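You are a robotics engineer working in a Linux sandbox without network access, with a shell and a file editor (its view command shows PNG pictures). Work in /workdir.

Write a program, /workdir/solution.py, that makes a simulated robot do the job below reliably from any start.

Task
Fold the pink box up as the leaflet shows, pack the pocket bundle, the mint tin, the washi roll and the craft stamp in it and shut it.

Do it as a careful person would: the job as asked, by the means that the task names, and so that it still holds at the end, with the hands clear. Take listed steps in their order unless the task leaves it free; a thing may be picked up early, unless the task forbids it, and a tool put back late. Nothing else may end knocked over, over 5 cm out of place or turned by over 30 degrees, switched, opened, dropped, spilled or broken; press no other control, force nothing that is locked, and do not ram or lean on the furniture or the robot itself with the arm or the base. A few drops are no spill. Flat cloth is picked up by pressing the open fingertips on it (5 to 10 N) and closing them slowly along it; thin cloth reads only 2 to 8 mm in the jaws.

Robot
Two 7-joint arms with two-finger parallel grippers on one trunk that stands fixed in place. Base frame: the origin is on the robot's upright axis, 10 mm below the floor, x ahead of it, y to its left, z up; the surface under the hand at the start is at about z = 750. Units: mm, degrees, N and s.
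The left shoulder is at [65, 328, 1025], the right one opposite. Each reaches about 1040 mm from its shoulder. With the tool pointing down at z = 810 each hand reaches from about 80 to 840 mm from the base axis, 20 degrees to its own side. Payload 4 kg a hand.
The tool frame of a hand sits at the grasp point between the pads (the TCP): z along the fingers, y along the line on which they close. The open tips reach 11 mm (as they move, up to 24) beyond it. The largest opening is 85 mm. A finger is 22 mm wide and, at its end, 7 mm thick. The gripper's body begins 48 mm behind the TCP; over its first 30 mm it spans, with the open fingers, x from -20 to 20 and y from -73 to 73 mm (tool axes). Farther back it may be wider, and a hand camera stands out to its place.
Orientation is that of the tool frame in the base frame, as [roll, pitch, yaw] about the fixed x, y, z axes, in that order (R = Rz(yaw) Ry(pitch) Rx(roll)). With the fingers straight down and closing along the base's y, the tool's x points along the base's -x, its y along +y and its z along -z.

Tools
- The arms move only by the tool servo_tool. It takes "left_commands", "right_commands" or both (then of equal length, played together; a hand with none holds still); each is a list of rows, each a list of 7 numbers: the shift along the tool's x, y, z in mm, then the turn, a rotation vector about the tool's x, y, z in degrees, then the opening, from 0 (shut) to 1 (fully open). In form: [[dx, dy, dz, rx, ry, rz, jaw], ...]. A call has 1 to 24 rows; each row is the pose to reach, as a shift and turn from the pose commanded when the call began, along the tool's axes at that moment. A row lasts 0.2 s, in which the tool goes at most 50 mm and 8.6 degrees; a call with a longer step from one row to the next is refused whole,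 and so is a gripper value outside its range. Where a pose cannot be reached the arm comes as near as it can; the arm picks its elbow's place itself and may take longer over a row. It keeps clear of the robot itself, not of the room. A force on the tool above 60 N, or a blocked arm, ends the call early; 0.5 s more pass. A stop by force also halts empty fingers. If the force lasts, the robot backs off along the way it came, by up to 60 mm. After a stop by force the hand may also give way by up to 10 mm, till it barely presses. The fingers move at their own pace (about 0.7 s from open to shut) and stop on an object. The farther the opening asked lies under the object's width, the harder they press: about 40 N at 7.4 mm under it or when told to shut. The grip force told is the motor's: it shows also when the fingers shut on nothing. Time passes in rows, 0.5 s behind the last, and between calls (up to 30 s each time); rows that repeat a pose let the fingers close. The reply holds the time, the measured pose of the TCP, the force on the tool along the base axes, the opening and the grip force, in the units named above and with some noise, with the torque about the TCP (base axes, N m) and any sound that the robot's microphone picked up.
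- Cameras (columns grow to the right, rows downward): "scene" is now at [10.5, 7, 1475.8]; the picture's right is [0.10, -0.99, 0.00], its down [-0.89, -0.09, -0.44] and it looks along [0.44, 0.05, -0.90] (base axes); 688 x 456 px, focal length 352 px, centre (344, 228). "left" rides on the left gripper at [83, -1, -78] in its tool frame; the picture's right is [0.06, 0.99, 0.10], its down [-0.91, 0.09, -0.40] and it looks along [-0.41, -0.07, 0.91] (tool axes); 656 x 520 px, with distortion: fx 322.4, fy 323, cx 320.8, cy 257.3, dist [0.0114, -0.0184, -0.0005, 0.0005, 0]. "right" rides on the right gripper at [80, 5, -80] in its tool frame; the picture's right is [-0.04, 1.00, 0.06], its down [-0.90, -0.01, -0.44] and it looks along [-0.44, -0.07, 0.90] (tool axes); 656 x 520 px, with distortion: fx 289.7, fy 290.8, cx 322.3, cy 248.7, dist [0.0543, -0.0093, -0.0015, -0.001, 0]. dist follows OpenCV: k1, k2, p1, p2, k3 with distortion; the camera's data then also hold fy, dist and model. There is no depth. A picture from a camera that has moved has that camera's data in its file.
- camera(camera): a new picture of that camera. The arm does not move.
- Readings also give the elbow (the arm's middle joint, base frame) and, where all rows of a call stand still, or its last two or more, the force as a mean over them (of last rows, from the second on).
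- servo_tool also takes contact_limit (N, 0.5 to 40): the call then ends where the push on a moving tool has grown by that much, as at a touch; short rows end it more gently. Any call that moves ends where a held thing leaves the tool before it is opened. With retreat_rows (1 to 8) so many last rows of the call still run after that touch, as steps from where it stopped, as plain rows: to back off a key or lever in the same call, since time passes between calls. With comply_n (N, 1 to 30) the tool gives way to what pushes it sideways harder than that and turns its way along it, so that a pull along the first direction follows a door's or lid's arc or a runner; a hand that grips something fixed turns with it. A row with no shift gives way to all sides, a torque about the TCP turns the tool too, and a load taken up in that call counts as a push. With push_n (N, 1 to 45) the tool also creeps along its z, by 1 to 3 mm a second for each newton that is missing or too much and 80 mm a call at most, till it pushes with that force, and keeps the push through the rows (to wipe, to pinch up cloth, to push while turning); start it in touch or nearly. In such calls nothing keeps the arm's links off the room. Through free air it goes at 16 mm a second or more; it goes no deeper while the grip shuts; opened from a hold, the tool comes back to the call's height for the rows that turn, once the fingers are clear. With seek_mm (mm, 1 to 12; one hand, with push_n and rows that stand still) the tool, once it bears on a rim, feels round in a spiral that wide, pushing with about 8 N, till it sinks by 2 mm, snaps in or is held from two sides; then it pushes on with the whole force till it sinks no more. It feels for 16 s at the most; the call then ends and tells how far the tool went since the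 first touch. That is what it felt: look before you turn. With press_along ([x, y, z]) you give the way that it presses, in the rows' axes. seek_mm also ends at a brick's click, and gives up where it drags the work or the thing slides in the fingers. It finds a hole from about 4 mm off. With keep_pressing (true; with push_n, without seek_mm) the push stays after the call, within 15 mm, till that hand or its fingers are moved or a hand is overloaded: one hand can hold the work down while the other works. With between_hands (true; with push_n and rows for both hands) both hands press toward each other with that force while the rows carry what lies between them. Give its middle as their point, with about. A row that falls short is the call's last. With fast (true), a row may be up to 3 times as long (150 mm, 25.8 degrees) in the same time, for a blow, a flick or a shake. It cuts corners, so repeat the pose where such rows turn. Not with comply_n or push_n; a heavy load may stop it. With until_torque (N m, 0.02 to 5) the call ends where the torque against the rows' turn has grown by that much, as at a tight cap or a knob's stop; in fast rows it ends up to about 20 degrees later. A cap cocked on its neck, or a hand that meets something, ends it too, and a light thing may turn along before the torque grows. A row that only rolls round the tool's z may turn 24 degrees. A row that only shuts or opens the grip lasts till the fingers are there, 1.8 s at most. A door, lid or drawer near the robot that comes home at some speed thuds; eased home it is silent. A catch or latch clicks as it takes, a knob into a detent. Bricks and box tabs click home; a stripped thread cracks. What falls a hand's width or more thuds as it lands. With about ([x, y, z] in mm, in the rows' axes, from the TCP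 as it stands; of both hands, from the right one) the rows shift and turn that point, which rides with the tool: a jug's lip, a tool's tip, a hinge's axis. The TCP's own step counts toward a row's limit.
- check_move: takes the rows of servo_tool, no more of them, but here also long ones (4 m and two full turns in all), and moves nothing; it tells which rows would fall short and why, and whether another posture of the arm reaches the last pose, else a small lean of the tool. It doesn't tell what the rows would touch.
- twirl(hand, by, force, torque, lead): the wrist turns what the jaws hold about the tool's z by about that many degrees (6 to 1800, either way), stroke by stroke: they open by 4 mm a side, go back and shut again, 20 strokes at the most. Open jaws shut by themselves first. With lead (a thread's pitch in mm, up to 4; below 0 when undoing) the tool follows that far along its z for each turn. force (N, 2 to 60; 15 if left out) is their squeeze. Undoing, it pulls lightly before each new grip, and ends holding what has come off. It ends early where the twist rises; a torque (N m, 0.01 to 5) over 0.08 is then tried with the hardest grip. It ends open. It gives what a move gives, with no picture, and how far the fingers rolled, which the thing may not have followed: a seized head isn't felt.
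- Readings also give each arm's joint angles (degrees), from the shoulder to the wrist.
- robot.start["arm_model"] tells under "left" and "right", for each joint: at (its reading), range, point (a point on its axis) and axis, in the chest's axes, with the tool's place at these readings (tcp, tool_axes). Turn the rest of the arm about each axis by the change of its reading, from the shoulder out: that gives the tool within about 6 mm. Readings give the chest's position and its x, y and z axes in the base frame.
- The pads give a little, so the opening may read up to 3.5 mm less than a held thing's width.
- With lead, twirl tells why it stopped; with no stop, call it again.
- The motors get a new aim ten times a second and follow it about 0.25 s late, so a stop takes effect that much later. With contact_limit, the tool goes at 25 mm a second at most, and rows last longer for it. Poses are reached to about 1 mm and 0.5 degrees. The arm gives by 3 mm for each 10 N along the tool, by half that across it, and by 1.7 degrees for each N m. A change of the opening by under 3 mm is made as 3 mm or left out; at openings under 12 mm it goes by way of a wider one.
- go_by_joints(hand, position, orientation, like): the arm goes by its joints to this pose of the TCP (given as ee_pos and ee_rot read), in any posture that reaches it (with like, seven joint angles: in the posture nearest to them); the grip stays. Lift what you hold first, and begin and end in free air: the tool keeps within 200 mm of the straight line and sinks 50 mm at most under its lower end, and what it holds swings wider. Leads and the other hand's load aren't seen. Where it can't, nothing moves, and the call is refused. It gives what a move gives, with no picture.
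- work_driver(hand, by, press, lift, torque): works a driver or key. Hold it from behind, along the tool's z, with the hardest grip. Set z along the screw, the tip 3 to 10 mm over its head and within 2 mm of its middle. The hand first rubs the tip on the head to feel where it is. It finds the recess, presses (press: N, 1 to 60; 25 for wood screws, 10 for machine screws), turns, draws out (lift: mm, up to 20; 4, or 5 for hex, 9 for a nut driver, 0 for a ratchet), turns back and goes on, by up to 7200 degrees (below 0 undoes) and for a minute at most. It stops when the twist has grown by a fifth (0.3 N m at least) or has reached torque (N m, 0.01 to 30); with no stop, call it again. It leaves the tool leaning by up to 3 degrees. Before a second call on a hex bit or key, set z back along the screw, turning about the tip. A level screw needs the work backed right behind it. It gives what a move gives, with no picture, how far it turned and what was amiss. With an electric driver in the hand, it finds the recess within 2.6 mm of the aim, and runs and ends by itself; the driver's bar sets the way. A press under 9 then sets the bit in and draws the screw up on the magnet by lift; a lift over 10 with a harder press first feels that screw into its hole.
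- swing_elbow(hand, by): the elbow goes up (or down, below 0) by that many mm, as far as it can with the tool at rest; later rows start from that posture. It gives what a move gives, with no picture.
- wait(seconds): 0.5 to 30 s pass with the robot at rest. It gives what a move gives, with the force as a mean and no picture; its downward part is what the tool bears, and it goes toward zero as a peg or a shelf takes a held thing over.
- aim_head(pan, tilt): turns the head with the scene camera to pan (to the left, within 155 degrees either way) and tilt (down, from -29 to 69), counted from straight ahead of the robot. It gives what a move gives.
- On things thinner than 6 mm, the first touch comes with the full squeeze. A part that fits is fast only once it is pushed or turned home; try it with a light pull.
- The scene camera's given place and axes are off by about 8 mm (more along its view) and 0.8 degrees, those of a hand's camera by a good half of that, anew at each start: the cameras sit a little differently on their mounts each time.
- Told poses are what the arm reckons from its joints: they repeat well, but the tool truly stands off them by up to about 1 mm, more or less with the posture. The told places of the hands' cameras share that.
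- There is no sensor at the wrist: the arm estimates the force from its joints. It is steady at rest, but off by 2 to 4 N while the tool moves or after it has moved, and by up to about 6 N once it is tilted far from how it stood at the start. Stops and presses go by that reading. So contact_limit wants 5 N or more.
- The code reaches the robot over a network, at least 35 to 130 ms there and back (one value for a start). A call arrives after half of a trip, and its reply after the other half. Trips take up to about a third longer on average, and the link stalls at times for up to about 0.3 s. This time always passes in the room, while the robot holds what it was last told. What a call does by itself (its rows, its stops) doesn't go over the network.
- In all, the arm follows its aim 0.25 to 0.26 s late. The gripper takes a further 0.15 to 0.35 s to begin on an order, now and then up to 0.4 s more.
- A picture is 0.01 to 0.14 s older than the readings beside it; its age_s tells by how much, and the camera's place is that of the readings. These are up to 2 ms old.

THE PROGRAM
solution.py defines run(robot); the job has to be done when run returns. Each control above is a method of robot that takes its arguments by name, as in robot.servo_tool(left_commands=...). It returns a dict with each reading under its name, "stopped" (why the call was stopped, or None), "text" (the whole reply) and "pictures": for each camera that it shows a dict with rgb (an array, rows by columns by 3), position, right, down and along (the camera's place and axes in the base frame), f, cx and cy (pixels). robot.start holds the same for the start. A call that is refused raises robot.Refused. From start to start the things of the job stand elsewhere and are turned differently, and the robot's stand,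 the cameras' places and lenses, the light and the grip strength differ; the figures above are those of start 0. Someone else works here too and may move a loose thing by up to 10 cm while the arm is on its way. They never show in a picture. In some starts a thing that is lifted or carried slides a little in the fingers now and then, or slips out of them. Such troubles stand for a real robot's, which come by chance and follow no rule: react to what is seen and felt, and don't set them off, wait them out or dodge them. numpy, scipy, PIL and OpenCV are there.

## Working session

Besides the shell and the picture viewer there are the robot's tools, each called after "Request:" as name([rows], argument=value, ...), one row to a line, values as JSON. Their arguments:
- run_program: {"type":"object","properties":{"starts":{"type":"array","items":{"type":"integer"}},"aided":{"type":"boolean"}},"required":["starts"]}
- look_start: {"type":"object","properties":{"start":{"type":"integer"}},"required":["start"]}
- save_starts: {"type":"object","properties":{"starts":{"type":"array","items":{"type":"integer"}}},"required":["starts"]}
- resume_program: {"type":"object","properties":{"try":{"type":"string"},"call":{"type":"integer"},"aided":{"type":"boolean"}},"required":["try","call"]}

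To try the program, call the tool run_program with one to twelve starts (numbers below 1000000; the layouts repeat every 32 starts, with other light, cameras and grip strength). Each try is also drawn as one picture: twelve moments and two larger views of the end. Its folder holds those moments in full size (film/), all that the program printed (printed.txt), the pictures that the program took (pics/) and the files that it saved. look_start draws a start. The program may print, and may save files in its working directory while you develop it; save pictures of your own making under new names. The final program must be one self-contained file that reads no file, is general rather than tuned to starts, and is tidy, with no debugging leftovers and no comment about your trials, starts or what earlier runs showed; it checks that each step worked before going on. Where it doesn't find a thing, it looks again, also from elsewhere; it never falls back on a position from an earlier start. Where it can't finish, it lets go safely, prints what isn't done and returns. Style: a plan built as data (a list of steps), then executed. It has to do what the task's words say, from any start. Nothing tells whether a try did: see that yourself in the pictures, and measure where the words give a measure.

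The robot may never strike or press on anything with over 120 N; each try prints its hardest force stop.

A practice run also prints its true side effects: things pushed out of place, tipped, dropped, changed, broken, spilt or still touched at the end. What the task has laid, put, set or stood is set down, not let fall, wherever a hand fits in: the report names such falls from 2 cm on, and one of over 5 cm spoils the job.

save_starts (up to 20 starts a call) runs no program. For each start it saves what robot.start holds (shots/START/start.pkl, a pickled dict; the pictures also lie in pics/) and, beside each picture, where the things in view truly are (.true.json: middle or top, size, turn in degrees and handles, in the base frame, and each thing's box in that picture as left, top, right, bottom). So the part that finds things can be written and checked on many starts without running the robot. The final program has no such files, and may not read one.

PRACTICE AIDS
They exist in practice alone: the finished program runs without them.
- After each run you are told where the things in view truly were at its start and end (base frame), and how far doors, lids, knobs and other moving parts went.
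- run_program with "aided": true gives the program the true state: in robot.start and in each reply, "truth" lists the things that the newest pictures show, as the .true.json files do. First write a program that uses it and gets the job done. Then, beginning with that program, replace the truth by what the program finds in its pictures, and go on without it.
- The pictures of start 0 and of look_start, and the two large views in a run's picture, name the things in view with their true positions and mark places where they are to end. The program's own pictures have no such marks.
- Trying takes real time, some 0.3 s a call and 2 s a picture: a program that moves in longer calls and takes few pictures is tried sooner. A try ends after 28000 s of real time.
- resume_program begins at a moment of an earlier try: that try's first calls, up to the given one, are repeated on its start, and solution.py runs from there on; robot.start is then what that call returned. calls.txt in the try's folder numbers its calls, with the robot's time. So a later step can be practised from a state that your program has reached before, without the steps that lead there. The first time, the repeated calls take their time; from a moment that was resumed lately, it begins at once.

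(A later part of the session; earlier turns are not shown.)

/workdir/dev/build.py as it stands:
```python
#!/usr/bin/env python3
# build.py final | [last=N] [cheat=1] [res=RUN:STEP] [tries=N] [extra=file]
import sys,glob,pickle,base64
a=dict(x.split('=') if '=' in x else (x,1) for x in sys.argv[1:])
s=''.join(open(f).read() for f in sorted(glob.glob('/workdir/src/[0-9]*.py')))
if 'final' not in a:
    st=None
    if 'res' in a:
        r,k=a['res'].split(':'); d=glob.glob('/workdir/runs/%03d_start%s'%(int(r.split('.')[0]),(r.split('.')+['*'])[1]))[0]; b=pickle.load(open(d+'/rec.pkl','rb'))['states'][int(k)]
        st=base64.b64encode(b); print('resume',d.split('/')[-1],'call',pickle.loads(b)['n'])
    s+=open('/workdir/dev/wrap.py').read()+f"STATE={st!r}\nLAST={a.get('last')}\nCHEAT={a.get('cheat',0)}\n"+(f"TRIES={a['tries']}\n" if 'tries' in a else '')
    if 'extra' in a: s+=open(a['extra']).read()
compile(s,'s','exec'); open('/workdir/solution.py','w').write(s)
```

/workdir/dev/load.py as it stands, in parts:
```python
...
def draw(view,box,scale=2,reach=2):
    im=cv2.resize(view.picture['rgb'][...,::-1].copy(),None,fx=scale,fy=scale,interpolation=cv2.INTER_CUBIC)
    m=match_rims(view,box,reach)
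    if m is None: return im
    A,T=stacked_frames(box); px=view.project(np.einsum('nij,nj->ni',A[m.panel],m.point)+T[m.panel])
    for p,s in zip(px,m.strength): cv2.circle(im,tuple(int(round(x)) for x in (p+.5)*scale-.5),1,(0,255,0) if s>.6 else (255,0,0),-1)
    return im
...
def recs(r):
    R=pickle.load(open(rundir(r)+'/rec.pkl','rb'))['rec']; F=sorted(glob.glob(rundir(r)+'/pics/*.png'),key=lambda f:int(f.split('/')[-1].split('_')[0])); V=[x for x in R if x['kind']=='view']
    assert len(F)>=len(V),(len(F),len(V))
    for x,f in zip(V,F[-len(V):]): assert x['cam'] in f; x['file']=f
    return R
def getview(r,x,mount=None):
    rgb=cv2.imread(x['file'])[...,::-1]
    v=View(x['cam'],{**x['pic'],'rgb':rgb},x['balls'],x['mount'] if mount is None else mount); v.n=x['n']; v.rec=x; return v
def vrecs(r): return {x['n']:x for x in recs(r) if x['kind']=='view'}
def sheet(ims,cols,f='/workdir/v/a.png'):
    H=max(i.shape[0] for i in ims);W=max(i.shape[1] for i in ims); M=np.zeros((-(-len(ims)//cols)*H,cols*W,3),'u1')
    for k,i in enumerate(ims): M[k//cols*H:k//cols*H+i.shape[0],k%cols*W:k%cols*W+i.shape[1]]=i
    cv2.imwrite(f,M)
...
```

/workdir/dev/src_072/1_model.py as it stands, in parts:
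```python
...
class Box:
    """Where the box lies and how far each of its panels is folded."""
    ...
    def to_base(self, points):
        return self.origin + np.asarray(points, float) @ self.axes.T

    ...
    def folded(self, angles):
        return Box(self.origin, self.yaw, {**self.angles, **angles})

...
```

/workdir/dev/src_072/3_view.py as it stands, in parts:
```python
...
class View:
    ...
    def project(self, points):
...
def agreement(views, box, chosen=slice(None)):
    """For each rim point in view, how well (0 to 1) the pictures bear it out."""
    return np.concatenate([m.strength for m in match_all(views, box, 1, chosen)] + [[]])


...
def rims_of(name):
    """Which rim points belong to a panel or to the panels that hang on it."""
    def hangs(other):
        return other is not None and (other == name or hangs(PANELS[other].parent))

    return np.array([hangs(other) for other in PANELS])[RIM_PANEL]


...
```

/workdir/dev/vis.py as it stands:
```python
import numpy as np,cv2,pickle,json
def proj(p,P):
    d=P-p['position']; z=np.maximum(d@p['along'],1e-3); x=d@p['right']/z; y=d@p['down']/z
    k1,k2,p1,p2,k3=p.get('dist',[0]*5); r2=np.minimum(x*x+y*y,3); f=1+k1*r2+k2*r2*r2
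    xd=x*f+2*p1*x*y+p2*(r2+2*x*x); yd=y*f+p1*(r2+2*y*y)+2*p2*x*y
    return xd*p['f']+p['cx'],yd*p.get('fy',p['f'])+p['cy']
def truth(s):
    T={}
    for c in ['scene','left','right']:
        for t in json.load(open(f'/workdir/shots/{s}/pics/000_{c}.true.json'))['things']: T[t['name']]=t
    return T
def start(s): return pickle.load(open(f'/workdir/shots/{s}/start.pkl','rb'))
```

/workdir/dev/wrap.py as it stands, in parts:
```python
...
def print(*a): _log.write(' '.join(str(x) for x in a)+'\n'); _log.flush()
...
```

```bash
cd /workdir && cat > dev/t.py <<'E'
exec(open('/workdir/dev/load.py').read())
r='76.167'; R=recs(r); V=vrecs(r); ims=[]
for x in R:
    if x['kind']=='look' and x['views'] and x['views'][-1] in (257,267):
        vs=[getview(r,V[n]) for n in x['views']]; b=Box(**x['after'])
        for v in vs:
            im=draw(v,b,3); c=(v.project(b.to_base((-100,-200,10)))*3).astype(int); s=200 if v.camera!='scene' else 100
            im=cv2.copyMakeBorder(im,999,999,999,999,0)[c[1]+999-s:c[1]+999+s,c[0]+999-s:c[0]+999+s]; ims.append(cv2.resize(im,(400,400)))
            print(v.camera,[(a,round(float((agreement([v],b.folded({'near wing':a}),rims_of('near wing'))-.4).sum()),1)) for a in range(0,45,3)])
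sheet(ims,3)
E
python3 dev/t.py
```

```text
scene [(0, 12.6), (3, 12.6), (6, 12.6), (9, 12.6), (12, 12.6), (15, 12.6), (18, 12.6), (21, 12.6), (24, 12.6), (27, 12.6), (30, 9.0), (33, 9.0), (36, 9.0), (39, 7.1), (42, 3.6)]
left [(0, 12.6), (3, 12.6), (6, 12.6), (9, 12.6), (12, 12.6), (15, 12.6), (18, 12.6), (21, 12.6), (24, 12.6), (27, 12.6), (30, 12.6), (33, 12.3), (36, 12.0), (39, 11.7), (42, 11.3)]
right [(0, 0.0), (3, 0.0), (6, 0.0), (9, 0.0), (12, 0.0), (15, 0.0), (18, 0.0), (21, 0.0), (24, 0.0), (27, 0.0), (30, 0.0), (33, 0.0), (36, 0.0), (39, 0.0), (42, 0.0)]
scene [(0, 11.2), (3, 11.9), (6, 12.5), (9, 12.6), (12, 12.6), (15, 12.6), (18, 12.6), (21, 12.6), (24, 12.6), (27, 12.6), (30, 9.0), (33, 9.0), (36, 9.0), (39, 9.0), (42, 9.0)]
left [(0, 11.0), (3, 11.8), (6, 12.6), (9, 12.6), (12, 12.6), (15, 12.6), (18, 12.6), (21, 12.6), (24, 12.6), (27, 12.6), (30, 12.6), (33, 12.6), (36, 12.6), (39, 12.6), (42, 12.6)]
right [(0, 0.0), (3, 0.0), (6, 0.0), (9, 0.0), (12, 0.0), (15, 0.0), (18, 0.0), (21, 0.0), (24, 0.0), (27, 0.0), (30, 0.0), (33, 0.0), (36, 0.0), (39, 0.0), (42, 0.0)]
```

View /workdir/v/a.png

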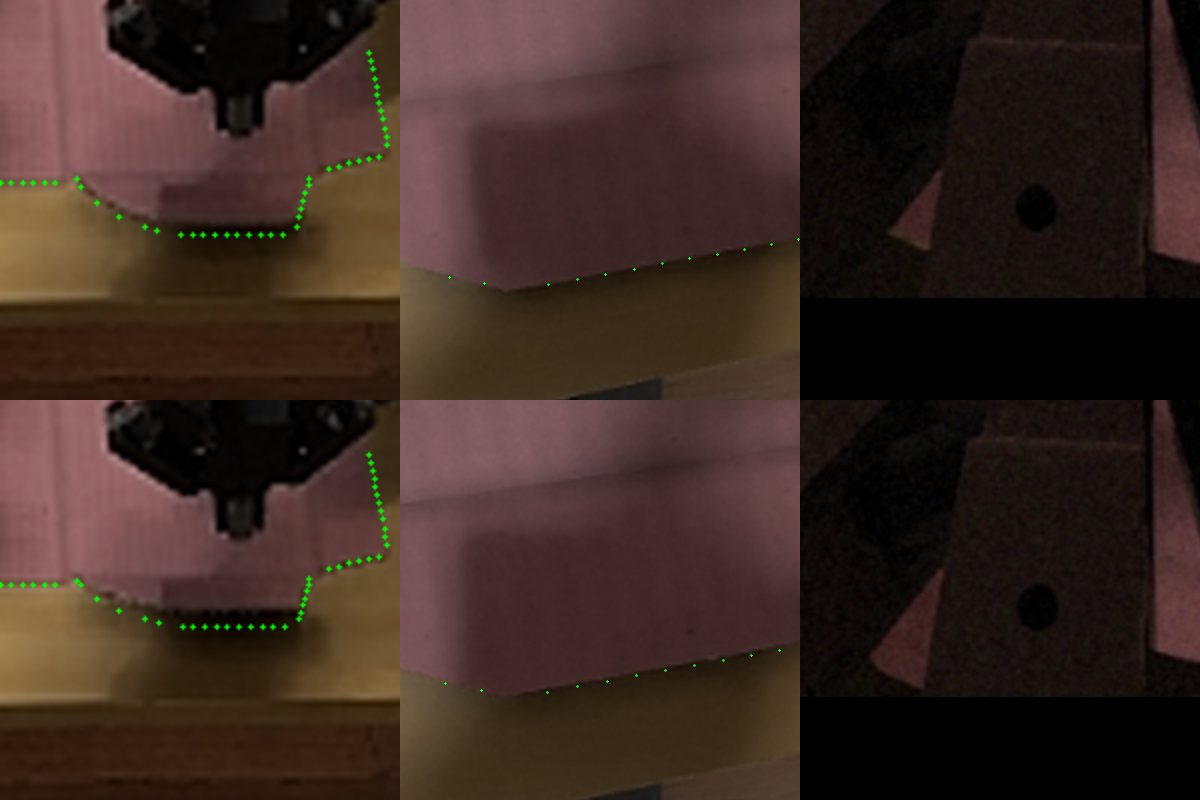

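```bash
cd /workdir && cat > dev/lint.py <<'E'
import ast,re,collections
s=open('/workdir/solution.py').read(); L=s.split('\n'); t=ast.parse(s)
for i,l in enumerate(L,1):
    if len(l)>120: print('long',i,len(l))
    if l!=l.rstrip(): print('trail',i)
    if l.startswith('# -----') and not (L[i-2]=='' and L[i-3]=='' and L[i-4]!='' and L[i]=='' and L[i+1]!=''): print('section blank',i,l[-20:])
    if re.match(r'(def|class|@)',l) and not L[i-2].startswith('@') and not L[i-3].startswith('# ---') and not (L[i-2]==L[i-3]=='' and L[i-4]!=''): print('def blank',i,l)
words=collections.Counter(re.findall(r'\w+',s))
for n in ast.walk(t):
    if isinstance(n,(ast.FunctionDef,ast.ClassDef)) and words[n.name]<2 and not n.name.startswith('__') and n.name!='run': print('unused def',n.name)
    if isinstance(n,ast.alias) and words[n.asname or n.name]<2: print('unused import',n.name)
    if isinstance(n,ast.FunctionDef):
        st={x.id for x in ast.walk(n) if isinstance(x,ast.Name) and isinstance(x.ctx,ast.Store)}|{a.arg for a in n.args.args}
        ld={x.id for x in ast.walk(n) if isinstance(x,ast.Name) and isinstance(x.ctx,ast.Load)}
        for v in st-ld-{'_','self'}: print('unused local',n.name,v)
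ld={x.id for x in ast.walk(t) if isinstance(x,ast.Name) and isinstance(x.ctx,ast.Load)}
for n in t.body:
    if isinstance(n,ast.Assign):
        for x in ast.walk(n.targets[0]):
            if isinstance(x,ast.Name) and x.id not in ld: print('unused global',x.id)
at=lambda c:{x.attr for x in ast.walk(t) if isinstance(x,ast.Attribute) and isinstance(x.ctx,c)}
print('attrs never read',at(ast.Store)-at(ast.Load)); print(len(L),'lines',repr(s[-30:]))
E
python3 dev/lint.py
```

```text
section blank 1480 ------------ packing
section blank 1716 ----------- the plan
attrs never read set()
1759 lines '  carry_out(Job(robot), PLAN)\n'
```

```bash
cd /workdir && python3 - <<'E'
import glob
F=sorted(glob.glob('src/[0-9]*.py'))
for f in F:
    s=open(f).read().strip('\n'); open(f,'w').write(s+('\n' if f==F[-1] else '\n\n\n'))
E
python3 dev/build.py final && python3 dev/lint.py && cp solution.py dev/solution_077.py
```

```text
attrs never read set()
1759 lines '  carry_out(Job(robot), PLAN)\n'
```

Request:
run_program(starts=[256,259,261,263,264,266,267,271,272,273,274,275])

```text
start 256: the program ran to its end; ended at 842 s after 441 calls; force stops 0; side effects: none; picture: runs/077_start256/film.png
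truly, at the start (base frame, mm): pink box middle [475.0, -96.0, 751.0], turned 148.0 degrees; pocket bundle middle [503.0, 318.0, 758.0], turned -71.0 degrees; pink box inside top [474.0, -98.0, 753.0], turned 148.0 degrees; mint tin middle [367.0, 308.0, 760.0], turned 6.0 degrees; washi roll middle [351.0, 201.0, 759.0], turned -7.0 degrees; craft stamp middle [517.0, 243.0, 760.0], turned 109.0 degrees; pink box right side middle [385.0, -40.0, 751.0], turned to -0.0 degrees (shut 90.0, open 0.0); pink box right front ear middle [440.0, 47.0, 751.0], turned to -0.0 degrees (shut 90.0, open 0.0); pink box right back ear middle [332.0, -125.0, 751.0], turned to 0.0 degrees (shut 90.0, open 0.0); pink box front wall middle [529.0, -11.0, 751.0], turned to -0.0 degrees (shut 90.0, open 0.0); pink box wall top middle [544.0, 13.0, 751.0], turned to -0.0 degrees (shut 90.0, open 0.0); pink box back wall middle [421.0, -182.0, 751.0], turned to -0.0 degrees (shut 90.0, open 0.0); pink box inner wall middle [558.0, 36.0, 751.0], turned to 0.0 degrees (shut 90.0, open 0.0); pink box right lid wing middle [287.0, -215.0, 751.0], turned to 0.0 degrees (shut 90.0, open 0.0); pink box left side middle [565.0, -153.0, 751.0], turned to -0.0 degrees (shut 90.0, open 0.0); pink box left front ear middle [619.0, -66.0, 751.0], turned to -0.0 degrees (shut 90.0, open 0.0)
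truly, at the end (base frame, mm): pink box middle [402.0, 17.0, 751.0], turned -174.0 degrees; pink box inside top [402.0, 16.0, 753.0], turned -174.0 degrees; pink box wall top middle [394.0, 91.0, 800.0], turned to 90.8 degrees (shut 90.0, open 0.0); pink box front wall middle [393.0, 94.0, 776.0], turned to 89.4 degrees (shut 90.0, open 0.0); pink box lid flap middle [395.0, 82.0, 779.0], turned to 86.8 degrees (shut 90.0, open 0.0); pink box inner wall middle [394.0, 87.0, 776.0], turned to 88.4 degrees (shut 90.0, open 0.0); pink box back wall middle [410.0, -60.0, 776.0], turned to 87.5 degrees (shut 90.0, open 0.0); pink box left back ear middle [464.0, -50.0, 776.0], turned to 89.5 degrees (shut 90.0, open 0.0); pink box lid middle [403.0, 10.0, 800.0], turned to 92.9 degrees (shut 90.0, open 0.0); pink box right lid wing middle [328.0, 5.0, 781.0], turned to 97.2 degrees (shut 90.0, open 0.0); pink box right side middle [321.0, 9.0, 776.0], turned to 89.7 degrees (shut 90.0, open 0.0); pink box left lid wing middle [479.0, 22.0, 781.0], turned to 89.5 degrees (shut 90.0, open 0.0); pink box left side middle [483.0, 26.0, 776.0], turned to 89.7 degrees (shut 90.0, open 0.0); leaflet middle [743.0, -42.0, 882.0], turned -89.0 degrees
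truly, parts that move: pink box right side turns from 90 (shut) to 0 (open) degrees: -0 at the start, -0 to 144.8 on the way, 89.7 at the end; pink box right front ear turns from 90 (shut) to 0 (open) degrees: -0 at the start, -24.3 to 159.6 on the way, 89.6 at the end; pink box right back ear turns from 90 (shut) to 0 (open) degrees: 0 at the start, -24.2 to 157.6 on the way, 89.4 at the end; pink box front wall turns from 90 (shut) to 0 (open) degrees: -0 at the start, -0.1 to 92.4 on the way, 89.4 at the end; pink box wall top turns from 90 (shut) to 0 (open) degrees: -0 at the start, -0.1 to 94.2 on the way, 90.8 at the end; pink box back wall turns from 90 (shut) to 0 (open) degrees: -0 at the start, -0.1 to 90.5 on the way, 87.5 at the end; pink box inner wall turns from 90 (shut) to 0 (open) degrees: 0 at the start, 0 to 122.6 on the way, 88.4 at the end; pink box right lid wing turns from 90 (shut) to 0 (open) degrees: 0 at the start, 0 to 168.4 on the way, 97.2 at the end
done: clear the view
done: find the flat box
done: lay it square
done: check the cameras
done: fold the near side up
done: make room behind
done: fold the far side up
done: fold the far back ear in
done: fold the near back ear in
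done: fold the far front ear in
done: fold the near front ear in
done: raise the front wall
done: roll it over till its tabs catch
done: draw the lid into reach
done: fold the near wing up
done: make room behind the lid
done: fold the far wing up
done: fold the flap up
done: raise the back wall
done: look for the things
done: pack the pocket bundle
done: pack the mint tin
done: pack the washi roll
done: pack the craft stamp
done: shut the lid

start 259: the program ran to its end; ended at 857 s after 435 calls; force stops 0; side effects: none; picture: runs/077_start259/film.png
truly, at the start (base frame, mm): pink box middle [444.0, -170.0, 737.0], turned 177.0 degrees; pocket bundle middle [429.0, 64.0, 745.0], turned -117.0 degrees; pink box inside top [444.0, -172.0, 739.0], turned 177.0 degrees; mint tin middle [495.0, 166.0, 745.0], turned 39.0 degrees; washi roll middle [515.0, 58.0, 745.0], turned 25.0 degrees; craft stamp middle [398.0, 171.0, 746.0], turned 159.0 degrees; pink box back wall middle [439.0, -272.0, 737.0], turned to -0.0 degrees (shut 90.0, open 0.0); pink box left back ear middle [545.0, -276.0, 737.0], turned to 0.0 degrees (shut 90.0, open 0.0); pink box left side middle [550.0, -176.0, 737.0], turned to -0.0 degrees (shut 90.0, open 0.0); pink box lid middle [434.0, -368.0, 737.0], turned to 0.0 degrees (shut 90.0, open 0.0); pink box left lid wing middle [530.0, -375.0, 737.0], turned to 0.0 degrees (shut 90.0, open 0.0); pink box right back ear middle [333.0, -266.0, 737.0], turned to 0.0 degrees (shut 90.0, open 0.0); pink box front wall middle [449.0, -69.0, 737.0], turned to -0.0 degrees (shut 90.0, open 0.0); pink box left front ear middle [554.0, -73.0, 737.0], turned to -0.0 degrees (shut 90.0, open 0.0); pink box right side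 middle [338.0, -165.0, 737.0], turned to -0.0 degrees (shut 90.0, open 0.0); pink box wall top middle [450.0, -41.0, 737.0], turned to -0.0 degrees (shut 90.0, open 0.0)
truly, at the end (base frame, mm): pink box middle [453.0, -102.0, 737.0], turned -180.0 degrees; pink box inside top [453.0, -103.0, 739.0], turned -180.0 degrees; pink box wall top middle [452.0, -28.0, 786.0], turned to 90.7 degrees (shut 90.0, open 0.0); pink box front wall middle [452.0, -25.0, 762.0], turned to 89.4 degrees (shut 90.0, open 0.0); pink box lid flap middle [452.0, -36.0, 767.0], turned to 87.3 degrees (shut 90.0, open 0.0); pink box inner wall middle [452.0, -32.0, 762.0], turned to 88.5 degrees (shut 90.0, open 0.0); pink box back wall middle [453.0, -179.0, 762.0], turned to 87.4 degrees (shut 90.0, open 0.0); pink box lid middle [453.0, -109.0, 787.0], turned to 92.3 degrees (shut 90.0, open 0.0); pink box right lid wing middle [376.0, -106.0, 768.0], turned to 89.9 degrees (shut 90.0, open 0.0); pink box right side middle [371.0, -102.0, 762.0], turned to 89.7 degrees (shut 90.0, open 0.0); pink box left lid wing middle [527.0, -105.0, 768.0], turned to 98.3 degrees (shut 90.0, open 0.0); pink box left side middle [534.0, -101.0, 762.0], turned to 89.7 degrees (shut 90.0, open 0.0); leaflet middle [846.0, -131.0, 868.0], turned -86.0 degrees
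truly, parts that move: pink box back wall turns from 90 (shut) to 0 (open) degrees: -0 at the start, -0.1 to 90.5 on the way, 87.4 at the end; pink box left back ear turns from 90 (shut) to 0 (open) degrees: 0 at the start, -20.2 to 159.5 on the way, 89.4 at the end; pink box left side turns from 90 (shut) to 0 (open) degrees: -0 at the start, -0 to 143.4 on the way, 89.7 at the end; pink box lid turns from 90 (shut) to 0 (open) degrees: 0 at the start, -0.4 to 92.3 on the way, 92.3 at the end; pink box left lid wing turns from 90 (shut) to 0 (open) degrees: 0 at the start, 0 to 170 on the way, 98.3 at the end; pink box right back ear turns from 90 (shut) to 0 (open) degrees: 0 at the start, -22.7 to 158.5 on the way, 89.5 at the end; pink box front wall turns from 90 (shut) to 0 (open) degrees: -0 at the start, -0.1 to 93.4 on the way, 89.4 at the end; pink box left front ear turns from 90 (shut) to 0 (open) degrees: -0 at the start, -20.2 to 158.1 on the way, 89.6 at the end
done: clear the view
done: find the flat box
done: lay it square
done: check the cameras
done: fold the near side up
done: make room behind
done: fold the far side up
done: fold the far back ear in
done: fold the near back ear in
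done: fold the far front ear in
done: fold the near front ear in
done: raise the front wall
done: roll it over till its tabs catch
done: draw the lid into reach
done: fold the near wing up
done: make room behind the lid
done: fold the far wing up
done: fold the flap up
done: raise the back wall
done: look for the things
done: pack the pocket bundle
done: pack the mint tin
done: pack the washi roll
done: pack the craft stamp
done: shut the lid

start 261: the program ran to its end; ended at 818 s after 434 calls; force stops 0; side effects: none; picture: runs/077_start261/film.png
truly, at the start (base frame, mm): pink box middle [615.0, -256.0, 733.0], turned -145.0 degrees; pocket bundle middle [473.0, 251.0, 741.0], turned -123.0 degrees; pink box inside top [616.0, -257.0, 735.0], turned -145.0 degrees; mint tin middle [600.0, 157.0, 741.0], turned 5.0 degrees; washi roll middle [621.0, 269.0, 741.0], turned 7.0 degrees; craft stamp middle [513.0, 135.0, 742.0], turned 91.0 degrees; pink box wall top middle [540.0, -151.0, 733.0], turned to -0.0 degrees (shut 90.0, open 0.0); pink box front wall middle [556.0, -173.0, 733.0], turned to -0.0 degrees (shut 90.0, open 0.0); pink box inner wall middle [524.0, -128.0, 733.0], turned to 0.0 degrees (shut 90.0, open 0.0); pink box right front ear middle [469.0, -234.0, 733.0], turned to -0.0 degrees (shut 90.0, open 0.0); pink box right side middle [528.0, -317.0, 733.0], turned to -0.0 degrees (shut 90.0, open 0.0); pink box left front ear middle [642.0, -111.0, 733.0], turned to -0.0 degrees (shut 90.0, open 0.0); pink box left side middle [701.0, -194.0, 733.0], turned to -0.0 degrees (shut 90.0, open 0.0); pink box back wall middle [673.0, -338.0, 733.0], turned to -0.0 degrees (shut 90.0, open 0.0); pink box right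 back ear middle [587.0, -399.0, 733.0], turned to 0.0 degrees (shut 90.0, open 0.0); pink box left back ear middle [760.0, -276.0, 733.0], turned to 0.0 degrees (shut 90.0, open 0.0)
truly, at the end (base frame, mm): pink box middle [528.0, -12.0, 733.0], turned -175.0 degrees; pink box inside top [528.0, -14.0, 735.0], turned -175.0 degrees; pink box wall top middle [522.0, 61.0, 782.0], turned to 90.7 degrees (shut 90.0, open 0.0); pink box front wall middle [522.0, 64.0, 758.0], turned to 89.4 degrees (shut 90.0, open 0.0); pink box lid flap middle [523.0, 53.0, 763.0], turned to 87.4 degrees (shut 90.0, open 0.0); pink box inner wall middle [522.0, 57.0, 758.0], turned to 88.5 degrees (shut 90.0, open 0.0); pink box back wall middle [534.0, -90.0, 758.0], turned to 87.4 degrees (shut 90.0, open 0.0); pink box left back ear middle [588.0, -81.0, 758.0], turned to 89.4 degrees (shut 90.0, open 0.0); pink box lid middle [528.0, -19.0, 783.0], turned to 92.2 degrees (shut 90.0, open 0.0); pink box right lid wing middle [452.0, -23.0, 764.0], turned to 90.2 degrees (shut 90.0, open 0.0); pink box right side middle [447.0, -19.0, 758.0], turned to 89.7 degrees (shut 90.0, open 0.0); pink box left lid wing middle [603.0, -10.0, 764.0], turned to 96.5 degrees (shut 90.0, open 0.0); pink box left side middle [609.0, -6.0, 758.0], turned to 89.7 degrees (shut 90.0, open 0.0); leaflet middle [904.0, -118.0, 864.0], turned -81.0 degrees
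truly, parts that move: pink box wall top turns from 90 (shut) to 0 (open) degrees: -0 at the start, -0 to 93.9 on the way, 90.7 at the end; pink box front wall turns from 90 (shut) to 0 (open) degrees: -0 at the start, -0.1 to 91.7 on the way, 89.4 at the end; pink box inner wall turns from 90 (shut) to 0 (open) degrees: 0 at the start, 0 to 122.2 on the way, 88.5 at the end; pink box right front ear turns from 90 (shut) to 0 (open) degrees: -0 at the start, -21.7 to 160.9 on the way, 89.6 at the end; pink box right side turns from 90 (shut) to 0 (open) degrees: -0 at the start, -0 to 143.9 on the way, 89.7 at the end; pink box left front ear turns from 90 (shut) to 0 (open) degrees: -0 at the start, -19.9 to 157.5 on the way, 89.6 at the end; pink box left side turns from 90 (shut) to 0 (open) degrees: -0 at the start, -0 to 143.3 on the way, 89.7 at the end; pink box back wall turns from 90 (shut) to 0 (open) degrees: -0 at the start, -0.1 to 90.5 on the way, 87.4 at the end
done: clear the view
done: find the flat box
done: lay it square
done: check the cameras
done: fold the near side up
done: make room behind
done: fold the far side up
done: fold the far back ear in
done: fold the near back ear in
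done: fold the far front ear in
done: fold the near front ear in
done: raise the front wall
done: roll it over till its tabs catch
done: draw the lid into reach
done: fold the near wing up
done: make room behind the lid
done: fold the far wing up
done: fold the flap up
done: raise the back wall
done: look for the things
done: pack the pocket bundle
done: pack the mint tin
done: pack the washi roll
done: pack the craft stamp
done: shut the lid

start 263: the program ran to its end; ended at 876 s after 447 calls; force stops 0; side effects: none; picture: runs/077_start263/film.png
truly, at the start (base frame, mm): pink box middle [679.0, -244.0, 735.0], turned 152.0 degrees; pocket bundle middle [659.0, 268.0, 743.0], turned -162.0 degrees; pink box inside top [678.0, -245.0, 736.0], turned 152.0 degrees; mint tin middle [761.0, 241.0, 743.0], turned 39.0 degrees; washi roll middle [645.0, 106.0, 743.0], turned -40.0 degrees; craft stamp middle [759.0, 142.0, 743.0], turned 66.0 degrees; pink box right side middle [586.0, -193.0, 735.0], turned to -0.0 degrees (shut 90.0, open 0.0); pink box right back ear middle [538.0, -282.0, 735.0], turned to 0.0 degrees (shut 90.0, open 0.0); pink box right front ear middle [635.0, -103.0, 735.0], turned to -0.0 degrees (shut 90.0, open 0.0); pink box right lid wing middle [499.0, -374.0, 735.0], turned to 0.0 degrees (shut 90.0, open 0.0); pink box back wall middle [631.0, -333.0, 735.0], turned to -0.0 degrees (shut 90.0, open 0.0); pink box front wall middle [727.0, -155.0, 735.0], turned to -0.0 degrees (shut 90.0, open 0.0); pink box lid middle [585.0, -417.0, 735.0], turned to 0.0 degrees (shut 90.0, open 0.0); pink box wall top middle [741.0, -130.0, 735.0], turned to -0.0 degrees (shut 90.0, open 0.0); pink box inner wall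 middle [754.0, -106.0, 735.0], turned to 0.0 degrees (shut 90.0, open 0.0); pink box left side middle [772.0, -295.0, 735.0], turned to -0.0 degrees (shut 90.0, open 0.0)
truly, at the end (base frame, mm): pink box middle [617.0, -51.0, 735.0], turned 172.0 degrees; pink box inside top [617.0, -53.0, 736.0], turned 172.0 degrees; pink box wall top middle [627.0, 21.0, 784.0], turned to 91.6 degrees (shut 90.0, open 0.0); pink box front wall middle [627.0, 25.0, 759.0], turned to 89.4 degrees (shut 90.0, open 0.0); pink box inner wall middle [626.0, 18.0, 759.0], turned to 87.5 degrees (shut 90.0, open 0.0); pink box back wall middle [606.0, -128.0, 759.0], turned to 87.6 degrees (shut 90.0, open 0.0); pink box lid flap middle [626.0, 13.0, 760.0], turned to 85.6 degrees (shut 90.0, open 0.0); pink box lid middle [616.0, -58.0, 782.0], turned to 94.1 degrees (shut 90.0, open 0.0); pink box right lid wing middle [540.0, -45.0, 763.0], turned to 90.0 degrees (shut 90.0, open 0.0); pink box right side middle [536.0, -40.0, 759.0], turned to 89.7 degrees (shut 90.0, open 0.0); pink box left side middle [698.0, -63.0, 759.0], turned to 89.7 degrees (shut 90.0, open 0.0); leaflet middle [977.0, -160.0, 866.0], turned -113.0 degrees
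truly, parts that move: pink box right side turns from 90 (shut) to 0 (open) degrees: -0 at the start, -0 to 144.9 on the way, 89.7 at the end; pink box right back ear turns from 90 (shut) to 0 (open) degrees: 0 at the start, -24.3 to 159.2 on the way, 89.5 at the end; pink box right front ear turns from 90 (shut) to 0 (open) degrees: -0 at the start, -24.3 to 158.5 on the way, 89.6 at the end; pink box right lid wing turns from 90 (shut) to 0 (open) degrees: 0 at the start, 0 to 160.9 on the way, 90 at the end; pink box back wall turns from 90 (shut) to 0 (open) degrees: -0 at the start, -0.6 to 90.5 on the way, 87.6 at the end; pink box front wall turns from 90 (shut) to 0 (open) degrees: -0 at the start, -0.1 to 91.6 on the way, 89.4 at the end; pink box lid turns from 90 (shut) to 0 (open) degrees: 0 at the start, -0.1 to 94.2 on the way, 94.1 at the end; pink box wall top turns from 90 (shut) to 0 (open) degrees: -0 at the start, -0.1 to 95 on the way, 91.6 at the end
done: clear the view
done: find the flat box
done: lay it square
done: check the cameras
done: fold the near side up
done: make room behind
done: fold the far side up
done: fold the far back ear in
done: fold the near back ear in
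done: fold the far front ear in
done: fold the near front ear in
done: raise the front wall
done: roll it over till its tabs catch
done: draw the lid into reach
done: fold the near wing up
done: make room behind the lid
done: fold the far wing up
done: fold the flap up
done: raise the back wall
done: look for the things
done: pack the pocket bundle
done: pack the mint tin
done: pack the washi roll
done: pack the craft stamp
done: shut the lid

start 264: the program ran to its end; ended at 830 s after 433 calls; force stops 0; side effects: none; picture: runs/077_start264/film.png
truly, at the start (base frame, mm): pink box middle [447.0, -147.0, 734.0], turned 173.0 degrees; pocket bundle middle [380.0, 325.0, 742.0], turned -9.0 degrees; pink box inside top [447.0, -149.0, 736.0], turned 173.0 degrees; mint tin middle [473.0, 203.0, 744.0], turned 18.0 degrees; washi roll middle [471.0, 306.0, 741.0], turned 22.0 degrees; craft stamp middle [357.0, 208.0, 743.0], turned 112.0 degrees; pink box front wall middle [459.0, -47.0, 734.0], turned to -0.0 degrees (shut 90.0, open 0.0); pink box wall top middle [462.0, -19.0, 734.0], turned to -0.0 degrees (shut 90.0, open 0.0); pink box inner wall middle [465.0, 8.0, 734.0], turned to 0.0 degrees (shut 90.0, open 0.0); pink box right front ear middle [354.0, -33.0, 734.0], turned to -0.0 degrees (shut 90.0, open 0.0); pink box right side middle [342.0, -135.0, 734.0], turned to -0.0 degrees (shut 90.0, open 0.0); pink box left front ear middle [564.0, -58.0, 734.0], turned to -0.0 degrees (shut 90.0, open 0.0); pink box left side middle [553.0, -159.0, 734.0], turned to -0.0 degrees (shut 90.0, open 0.0); pink box back wall middle [436.0, -248.0, 734.0], turned to -0.0 degrees (shut 90.0, open 0.0); pink box right back ear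 middle [330.0, -235.0, 734.0], turned to 0.0 degrees (shut 90.0, open 0.0); leaflet middle [730.0, -136.0, 866.0], turned -96.0 degrees
truly, at the end (base frame, mm): pink box middle [396.0, 25.0, 734.0], turned -180.0 degrees; pink box inside top [396.0, 23.0, 736.0], turned -180.0 degrees; pink box wall top middle [396.0, 99.0, 783.0], turned to 90.7 degrees (shut 90.0, open 0.0); pink box front wall middle [396.0, 102.0, 759.0], turned to 89.4 degrees (shut 90.0, open 0.0); pink box back wall middle [397.0, -53.0, 759.0], turned to 87.5 degrees (shut 90.0, open 0.0); pink box inner wall middle [396.0, 95.0, 759.0], turned to 88.5 degrees (shut 90.0, open 0.0); pink box lid flap middle [396.0, 90.0, 761.0], turned to 86.2 degrees (shut 90.0, open 0.0); pink box lid middle [396.0, 18.0, 782.0], turned to 93.5 degrees (shut 90.0, open 0.0); pink box right lid wing middle [321.0, 20.0, 763.0], turned to 96.3 degrees (shut 90.0, open 0.0); pink box right side middle [315.0, 25.0, 759.0], turned to 89.7 degrees (shut 90.0, open 0.0); pink box left lid wing middle [473.0, 21.0, 763.0], turned to 90.1 degrees (shut 90.0, open 0.0); pink box left side middle [478.0, 26.0, 759.0], turned to 89.7 degrees (shut 90.0, open 0.0); leaflet middle [730.0, -136.0, 866.0], turned -96.0 degrees
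truly, parts that move: pink box front wall turns from 90 (shut) to 0 (open) degrees: -0 at the start, -0.1 to 92.6 on the way, 89.4 at the end; pink box wall top turns from 90 (shut) to 0 (open) degrees: -0 at the start, -0 to 92.5 on the way, 90.7 at the end; pink box inner wall turns from 90 (shut) to 0 (open) degrees: 0 at the start, 0 to 121.7 on the way, 88.5 at the end; pink box right front ear turns from 90 (shut) to 0 (open) degrees: -0 at the start, -22.5 to 158.8 on the way, 89.6 at the end; pink box right side turns from 90 (shut) to 0 (open) degrees: -0 at the start, -0 to 144.2 on the way, 89.7 at the end; pink box left front ear turns from 90 (shut) to 0 (open) degrees: -0 at the start, -23.7 to 157.4 on the way, 89.6 at the end; pink box left side turns from 90 (shut) to 0 (open) degrees: -0 at the start, -0 to 144.6 on the way, 89.7 at the end; pink box back wall turns from 90 (shut) to 0 (open) degrees: -0 at the start, -0.1 to 90.5 on the way, 87.5 at the end
done: clear the view
done: find the flat box
done: lay it square
done: check the cameras
done: fold the near side up
done: make room behind
done: fold the far side up
done: fold the far back ear in
done: fold the near back ear in
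done: fold the far front ear in
done: fold the near front ear in
done: raise the front wall
done: roll it over till its tabs catch
done: draw the lid into reach
done: fold the near wing up
done: make room behind the lid
done: fold the far wing up
done: fold the flap up
done: raise the back wall
done: look for the things
done: pack the pocket bundle
done: pack the mint tin
done: pack the washi roll
done: pack the craft stamp
done: shut the lid

start 266: the program ran to its end; ended at 845 s after 439 calls; force stops 0; side effects: none; picture: runs/077_start266/film.png
truly, at the start (base frame, mm): pink box middle [427.0, -375.0, 739.0], turned 145.0 degrees; pocket bundle middle [474.0, 161.0, 747.0], turned 110.0 degrees; pink box inside top [426.0, -376.0, 740.0], turned 145.0 degrees; mint tin middle [378.0, 113.0, 747.0], turned -22.0 degrees; washi roll middle [382.0, 7.0, 747.0], turned 20.0 degrees; craft stamp middle [474.0, 54.0, 747.0], turned -89.0 degrees; pink box left side middle [513.0, -436.0, 739.0], turned to -0.0 degrees (shut 90.0, open 0.0); pink box left back ear middle [455.0, -518.0, 739.0], turned to 0.0 degrees (shut 90.0, open 0.0); pink box back wall middle [368.0, -457.0, 739.0], turned to -0.0 degrees (shut 90.0, open 0.0); pink box left front ear middle [572.0, -352.0, 739.0], turned to -0.0 degrees (shut 90.0, open 0.0); pink box front wall middle [485.0, -292.0, 739.0], turned to -0.0 degrees (shut 90.0, open 0.0); pink box wall top middle [501.0, -269.0, 739.0], turned to -0.0 degrees (shut 90.0, open 0.0); pink box right side middle [340.0, -314.0, 739.0], turned to 0.0 degrees (shut 90.0, open 0.0); pink box inner wall middle [517.0, -247.0, 739.0], turned to -0.0 degrees (shut 90.0, open 0.0); pink box right back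 ear middle [282.0, -396.0, 739.0], turned to 0.0 degrees (shut 90.0, open 0.0); pink box left lid wing middle [389.0, -594.0, 739.0], turned to 0.0 degrees (shut 90.0, open 0.0)
truly, at the end (base frame, mm): pink box inside top [441.0, -147.0, 740.0], turned -176.0 degrees; pink box wall top middle [436.0, -72.0, 788.0], turned to 91.2 degrees (shut 90.0, open 0.0); pink box front wall middle [436.0, -69.0, 763.0], turned to 89.4 degrees (shut 90.0, open 0.0); pink box lid flap middle [437.0, -80.0, 767.0], turned to 86.9 degrees (shut 90.0, open 0.0); pink box inner wall middle [436.0, -76.0, 763.0], turned to 87.9 degrees (shut 90.0, open 0.0); pink box back wall middle [446.0, -223.0, 763.0], turned to 87.4 degrees (shut 90.0, open 0.0); pink box left back ear middle [500.0, -215.0, 763.0], turned to 89.7 degrees (shut 90.0, open 0.0); pink box lid middle [442.0, -153.0, 787.0], turned to 92.7 degrees (shut 90.0, open 0.0); pink box right lid wing middle [367.0, -155.0, 769.0], turned to 96.4 degrees (shut 90.0, open 0.0); pink box right side middle [360.0, -151.0, 763.0], turned to 89.7 degrees (shut 90.0, open 0.0); pink box left lid wing middle [519.0, -144.0, 769.0], turned to 89.1 degrees (shut 90.0, open 0.0); pink box left side middle [523.0, -140.0, 763.0], turned to 89.7 degrees (shut 90.0, open 0.0); leaflet middle [755.0, -182.0, 870.0], turned -81.0 degrees
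truly, parts that move: pink box left side turns from 90 (shut) to 0 (open) degrees: -0 at the start, -0 to 144.2 on the way, 89.7 at the end; pink box left back ear turns from 90 (shut) to 0 (open) degrees: 0 at the start, -22.3 to 159.6 on the way, 89.7 at the end; pink box back wall turns from 90 (shut) to 0 (open) degrees: -0 at the start, -0.1 to 90.5 on the way, 87.4 at the end; pink box left front ear turns from 90 (shut) to 0 (open) degrees: -0 at the start, -22.4 to 158.3 on the way, 89.6 at the end; pink box front wall turns from 90 (shut) to 0 (open) degrees: -0 at the start, -0.1 to 92.8 on the way, 89.4 at the end; pink box wall top turns from 90 (shut) to 0 (open) degrees: -0 at the start, -0 to 94 on the way, 91.2 at the end; pink box right side turns from 90 (shut) to 0 (open) degrees: 0 at the start, 0 to 143.8 on the way, 89.7 at the end; pink box inner wall turns from 90 (shut) to 0 (open) degrees: -0 at the start, -0 to 121 on the way, 87.9 at the end
done: clear the view
done: find the flat box
done: lay it square
done: check the cameras
done: fold the near side up
done: make room behind
done: fold the far side up
done: fold the far back ear in
done: fold the near back ear in
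done: fold the far front ear in
done: fold the near front ear in
done: raise the front wall
done: roll it over till its tabs catch
done: draw the lid into reach
done: fold the near wing up
done: make room behind the lid
done: fold the far wing up
done: fold the flap up
done: raise the back wall
done: look for the things
done: pack the pocket bundle
done: pack the mint tin
done: pack the washi roll
done: pack the craft stamp
done: shut the lid

start 267: the program ran to its end; ended at 833 s after 432 calls; force stops 0; side effects: none; picture: runs/077_start267/film.png
truly, at the start (base frame, mm): pink box middle [431.0, -239.0, 747.0], turned -172.0 degrees; pocket bundle middle [390.0, 59.0, 754.0], turned -91.0 degrees; pink box inside top [432.0, -241.0, 748.0], turned -172.0 degrees; mint tin middle [441.0, 190.0, 756.0], turned 0.0 degrees; washi roll middle [372.0, 185.0, 755.0], turned -43.0 degrees; craft stamp middle [466.0, 72.0, 755.0], turned 30.0 degrees; pink box left front ear middle [521.0, -123.0, 747.0], turned to -0.0 degrees (shut 90.0, open 0.0); pink box left side middle [536.0, -224.0, 747.0], turned to -0.0 degrees (shut 90.0, open 0.0); pink box front wall middle [416.0, -139.0, 747.0], turned to -0.0 degrees (shut 90.0, open 0.0); pink box wall top middle [412.0, -112.0, 747.0], turned to -0.0 degrees (shut 90.0, open 0.0); pink box inner wall middle [408.0, -85.0, 747.0], turned to 0.0 degrees (shut 90.0, open 0.0); pink box left back ear middle [551.0, -324.0, 747.0], turned to 0.0 degrees (shut 90.0, open 0.0); pink box back wall middle [446.0, -340.0, 747.0], turned to -0.0 degrees (shut 90.0, open 0.0); pink box right front ear middle [311.0, -154.0, 747.0], turned to -0.0 degrees (shut 90.0, open 0.0); leaflet middle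 [797.0, -242.0, 878.0], turned -96.0 degrees; pink box right side middle [326.0, -255.0, 747.0], turned to -0.0 degrees (shut 90.0, open 0.0)
truly, at the end (base frame, mm): pink box middle [456.0, -95.0, 747.0], turned -178.0 degrees; pink box inside top [456.0, -97.0, 748.0], turned -178.0 degrees; pink box wall top middle [453.0, -21.0, 796.0], turned to 90.5 degrees (shut 90.0, open 0.0); pink box front wall middle [453.0, -18.0, 772.0], turned to 89.4 degrees (shut 90.0, open 0.0); pink box lid flap middle [453.0, -30.0, 776.0], turned to 87.3 degrees (shut 90.0, open 0.0); pink box back wall middle [459.0, -172.0, 772.0], turned to 87.4 degrees (shut 90.0, open 0.0); pink box inner wall middle [453.0, -25.0, 772.0], turned to 88.6 degrees (shut 90.0, open 0.0); pink box left back ear middle [513.0, -166.0, 772.0], turned to 89.4 degrees (shut 90.0, open 0.0); pink box lid middle [456.0, -102.0, 796.0], turned to 92.3 degrees (shut 90.0, open 0.0); pink box right lid wing middle [379.0, -102.0, 777.0], turned to 89.9 degrees (shut 90.0, open 0.0); pink box right side middle [374.0, -98.0, 772.0], turned to 89.7 degrees (shut 90.0, open 0.0); pink box left lid wing middle [531.0, -96.0, 778.0], turned to 95.9 degrees (shut 90.0, open 0.0); pink box left side middle [537.0, -92.0, 772.0], turned to 89.7 degrees (shut 90.0, open 0.0); leaflet middle [797.0, -242.0, 878.0], turned -96.0 degrees
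truly, parts that move: pink box left front ear turns from 90 (shut) to 0 (open) degrees: -0 at the start, -23.5 to 158.7 on the way, 89.6 at the end; pink box left side turns from 90 (shut) to 0 (open) degrees: -0 at the start, -0 to 144.6 on the way, 89.7 at the end; pink box front wall turns from 90 (shut) to 0 (open) degrees: -0 at the start, -0 to 92.1 on the way, 89.4 at the end; pink box wall top turns from 90 (shut) to 0 (open) degrees: -0 at the start, -0.4 to 94 on the way, 90.5 at the end; pink box inner wall turns from 90 (shut) to 0 (open) degrees: 0 at the start, 0 to 121.4 on the way, 88.6 at the end; pink box left back ear turns from 90 (shut) to 0 (open) degrees: 0 at the start, -23.5 to 159.3 on the way, 89.4 at the end; pink box back wall turns from 90 (shut) to 0 (open) degrees: -0 at the start, -0.1 to 90.6 on the way, 87.4 at the end; pink box right front ear turns from 90 (shut) to 0 (open) degrees: -0 at the start, -21.9 to 157.5 on the way, 89.6 at the end
done: clear the view
done: find the flat box
done: lay it square
done: check the cameras
done: fold the near side up
done: make room behind
done: fold the far side up
done: fold the far back ear in
done: fold the near back ear in
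done: fold the far front ear in
done: fold the near front ear in
done: raise the front wall
done: roll it over till its tabs catch
done: draw the lid into reach
done: fold the near wing up
done: make room behind the lid
done: fold the far wing up
done: fold the flap up
done: raise the back wall
done: look for the things
done: pack the pocket bundle
done: pack the mint tin
done: pack the washi roll
done: pack the craft stamp
done: shut the lid

start 271: the program ran to its end; ended at 956 s after 489 calls; force stops 0; side effects: none; picture: runs/077_start271/film.png
truly, at the start (base frame, mm): pink box middle [402.0, -129.0, 733.0], turned -159.0 degrees; pocket bundle middle [386.0, 137.0, 740.0], turned -85.0 degrees; pink box inside top [402.0, -131.0, 735.0], turned -159.0 degrees; mint tin middle [379.0, 240.0, 742.0], turned 20.0 degrees; washi roll middle [456.0, 228.0, 742.0], turned -48.0 degrees; craft stamp middle [459.0, 99.0, 742.0], turned -10.0 degrees; pink box left back ear middle [537.0, -184.0, 733.0], turned to 0.0 degrees (shut 90.0, open 0.0); pink box left side middle [501.0, -91.0, 733.0], turned to -0.0 degrees (shut 90.0, open 0.0); pink box back wall middle [439.0, -224.0, 733.0], turned to -0.0 degrees (shut 90.0, open 0.0); pink box left lid wing middle [564.0, -281.0, 733.0], turned to 0.0 degrees (shut 90.0, open 0.0); pink box lid middle [474.0, -313.0, 733.0], turned to 0.0 degrees (shut 90.0, open 0.0); pink box left front ear middle [463.0, 5.0, 733.0], turned to -0.0 degrees (shut 90.0, open 0.0); pink box right back ear middle [340.0, -262.0, 733.0], turned to 0.0 degrees (shut 90.0, open 0.0); pink box front wall middle [365.0, -35.0, 733.0], turned to -0.0 degrees (shut 90.0, open 0.0); pink box right side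 middle [303.0, -168.0, 733.0], turned to -0.0 degrees (shut 90.0, open 0.0); leaflet middle [802.0, -96.0, 865.0], turned -79.0 degrees
truly, at the end (base frame, mm): pink box middle [457.0, -54.0, 733.0], turned -176.0 degrees; pink box inside top [457.0, -55.0, 735.0], turned -176.0 degrees; pink box wall top middle [452.0, 20.0, 782.0], turned to 91.2 degrees (shut 90.0, open 0.0); pink box front wall middle [452.0, 23.0, 758.0], turned to 89.4 degrees (shut 90.0, open 0.0); pink box inner wall middle [452.0, 16.0, 758.0], turned to 87.9 degrees (shut 90.0, open 0.0); pink box back wall middle [461.0, -131.0, 758.0], turned to 87.5 degrees (shut 90.0, open 0.0); pink box lid flap middle [453.0, 11.0, 760.0], turned to 86.3 degrees (shut 90.0, open 0.0); pink box left back ear middle [515.0, -124.0, 758.0], turned to 89.4 degrees (shut 90.0, open 0.0); pink box lid middle [457.0, -61.0, 781.0], turned to 93.4 degrees (shut 90.0, open 0.0); pink box right lid wing middle [380.0, -63.0, 762.0], turned to 90.2 degrees (shut 90.0, open 0.0); pink box right side middle [375.0, -59.0, 758.0], turned to 89.7 degrees (shut 90.0, open 0.0); pink box left lid wing middle [531.0, -53.0, 763.0], turned to 97.5 degrees (shut 90.0, open 0.0); pink box left side middle [538.0, -49.0, 758.0], turned to 89.7 degrees (shut 90.0, open 0.0); leaflet middle [802.0, -96.0, 865.0], turned -79.0 degrees
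truly, parts that move: pink box left back ear turns from 90 (shut) to 0 (open) degrees: 0 at the start, -21.6 to 159.3 on the way, 89.4 at the end; pink box left side turns from 90 (shut) to 0 (open) degrees: -0 at the start, -0 to 143.9 on the way, 89.7 at the end; pink box back wall turns from 90 (shut) to 0 (open) degrees: -0 at the start, -0.1 to 90.5 on the way, 87.5 at the end; pink box left lid wing turns from 90 (shut) to 0 (open) degrees: 0 at the start, 0 to 169.5 on the way, 97.5 at the end; pink box lid turns from 90 (shut) to 0 (open) degrees: 0 at the start, -0.6 to 93.7 on the way, 93.4 at the end; pink box left front ear turns from 90 (shut) to 0 (open) degrees: -0 at the start, -21.6 to 158.4 on the way, 89.6 at the end; pink box right back ear turns from 90 (shut) to 0 (open) degrees: 0 at the start, -19.8 to 158.3 on the way, 89.5 at the end; pink box front wall turns from 90 (shut) to 0 (open) degrees: -0 at the start, -0.1 to 93.3 on the way, 89.4 at the end
done: clear the view
done: find the flat box
done: lay it square
done: check the cameras
done: fold the near side up
done: make room behind
done: fold the far side up
done: fold the far back ear in
done: fold the near back ear in
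done: fold the far front ear in
done: fold the near front ear in
done: raise the front wall
done: roll it over till its tabs catch
done: draw the lid into reach
done: fold the near wing up
done: make room behind the lid
done: fold the far wing up
done: fold the flap up
done: raise the back wall
done: look for the things
done: pack the pocket bundle
done: pack the mint tin
done: pack the washi roll
done: pack the craft stamp
done: shut the lid

start 272: the program ran to its end; ended at 814 s after 432 calls; force stops 0; side effects: none; picture: runs/077_start272/film.png
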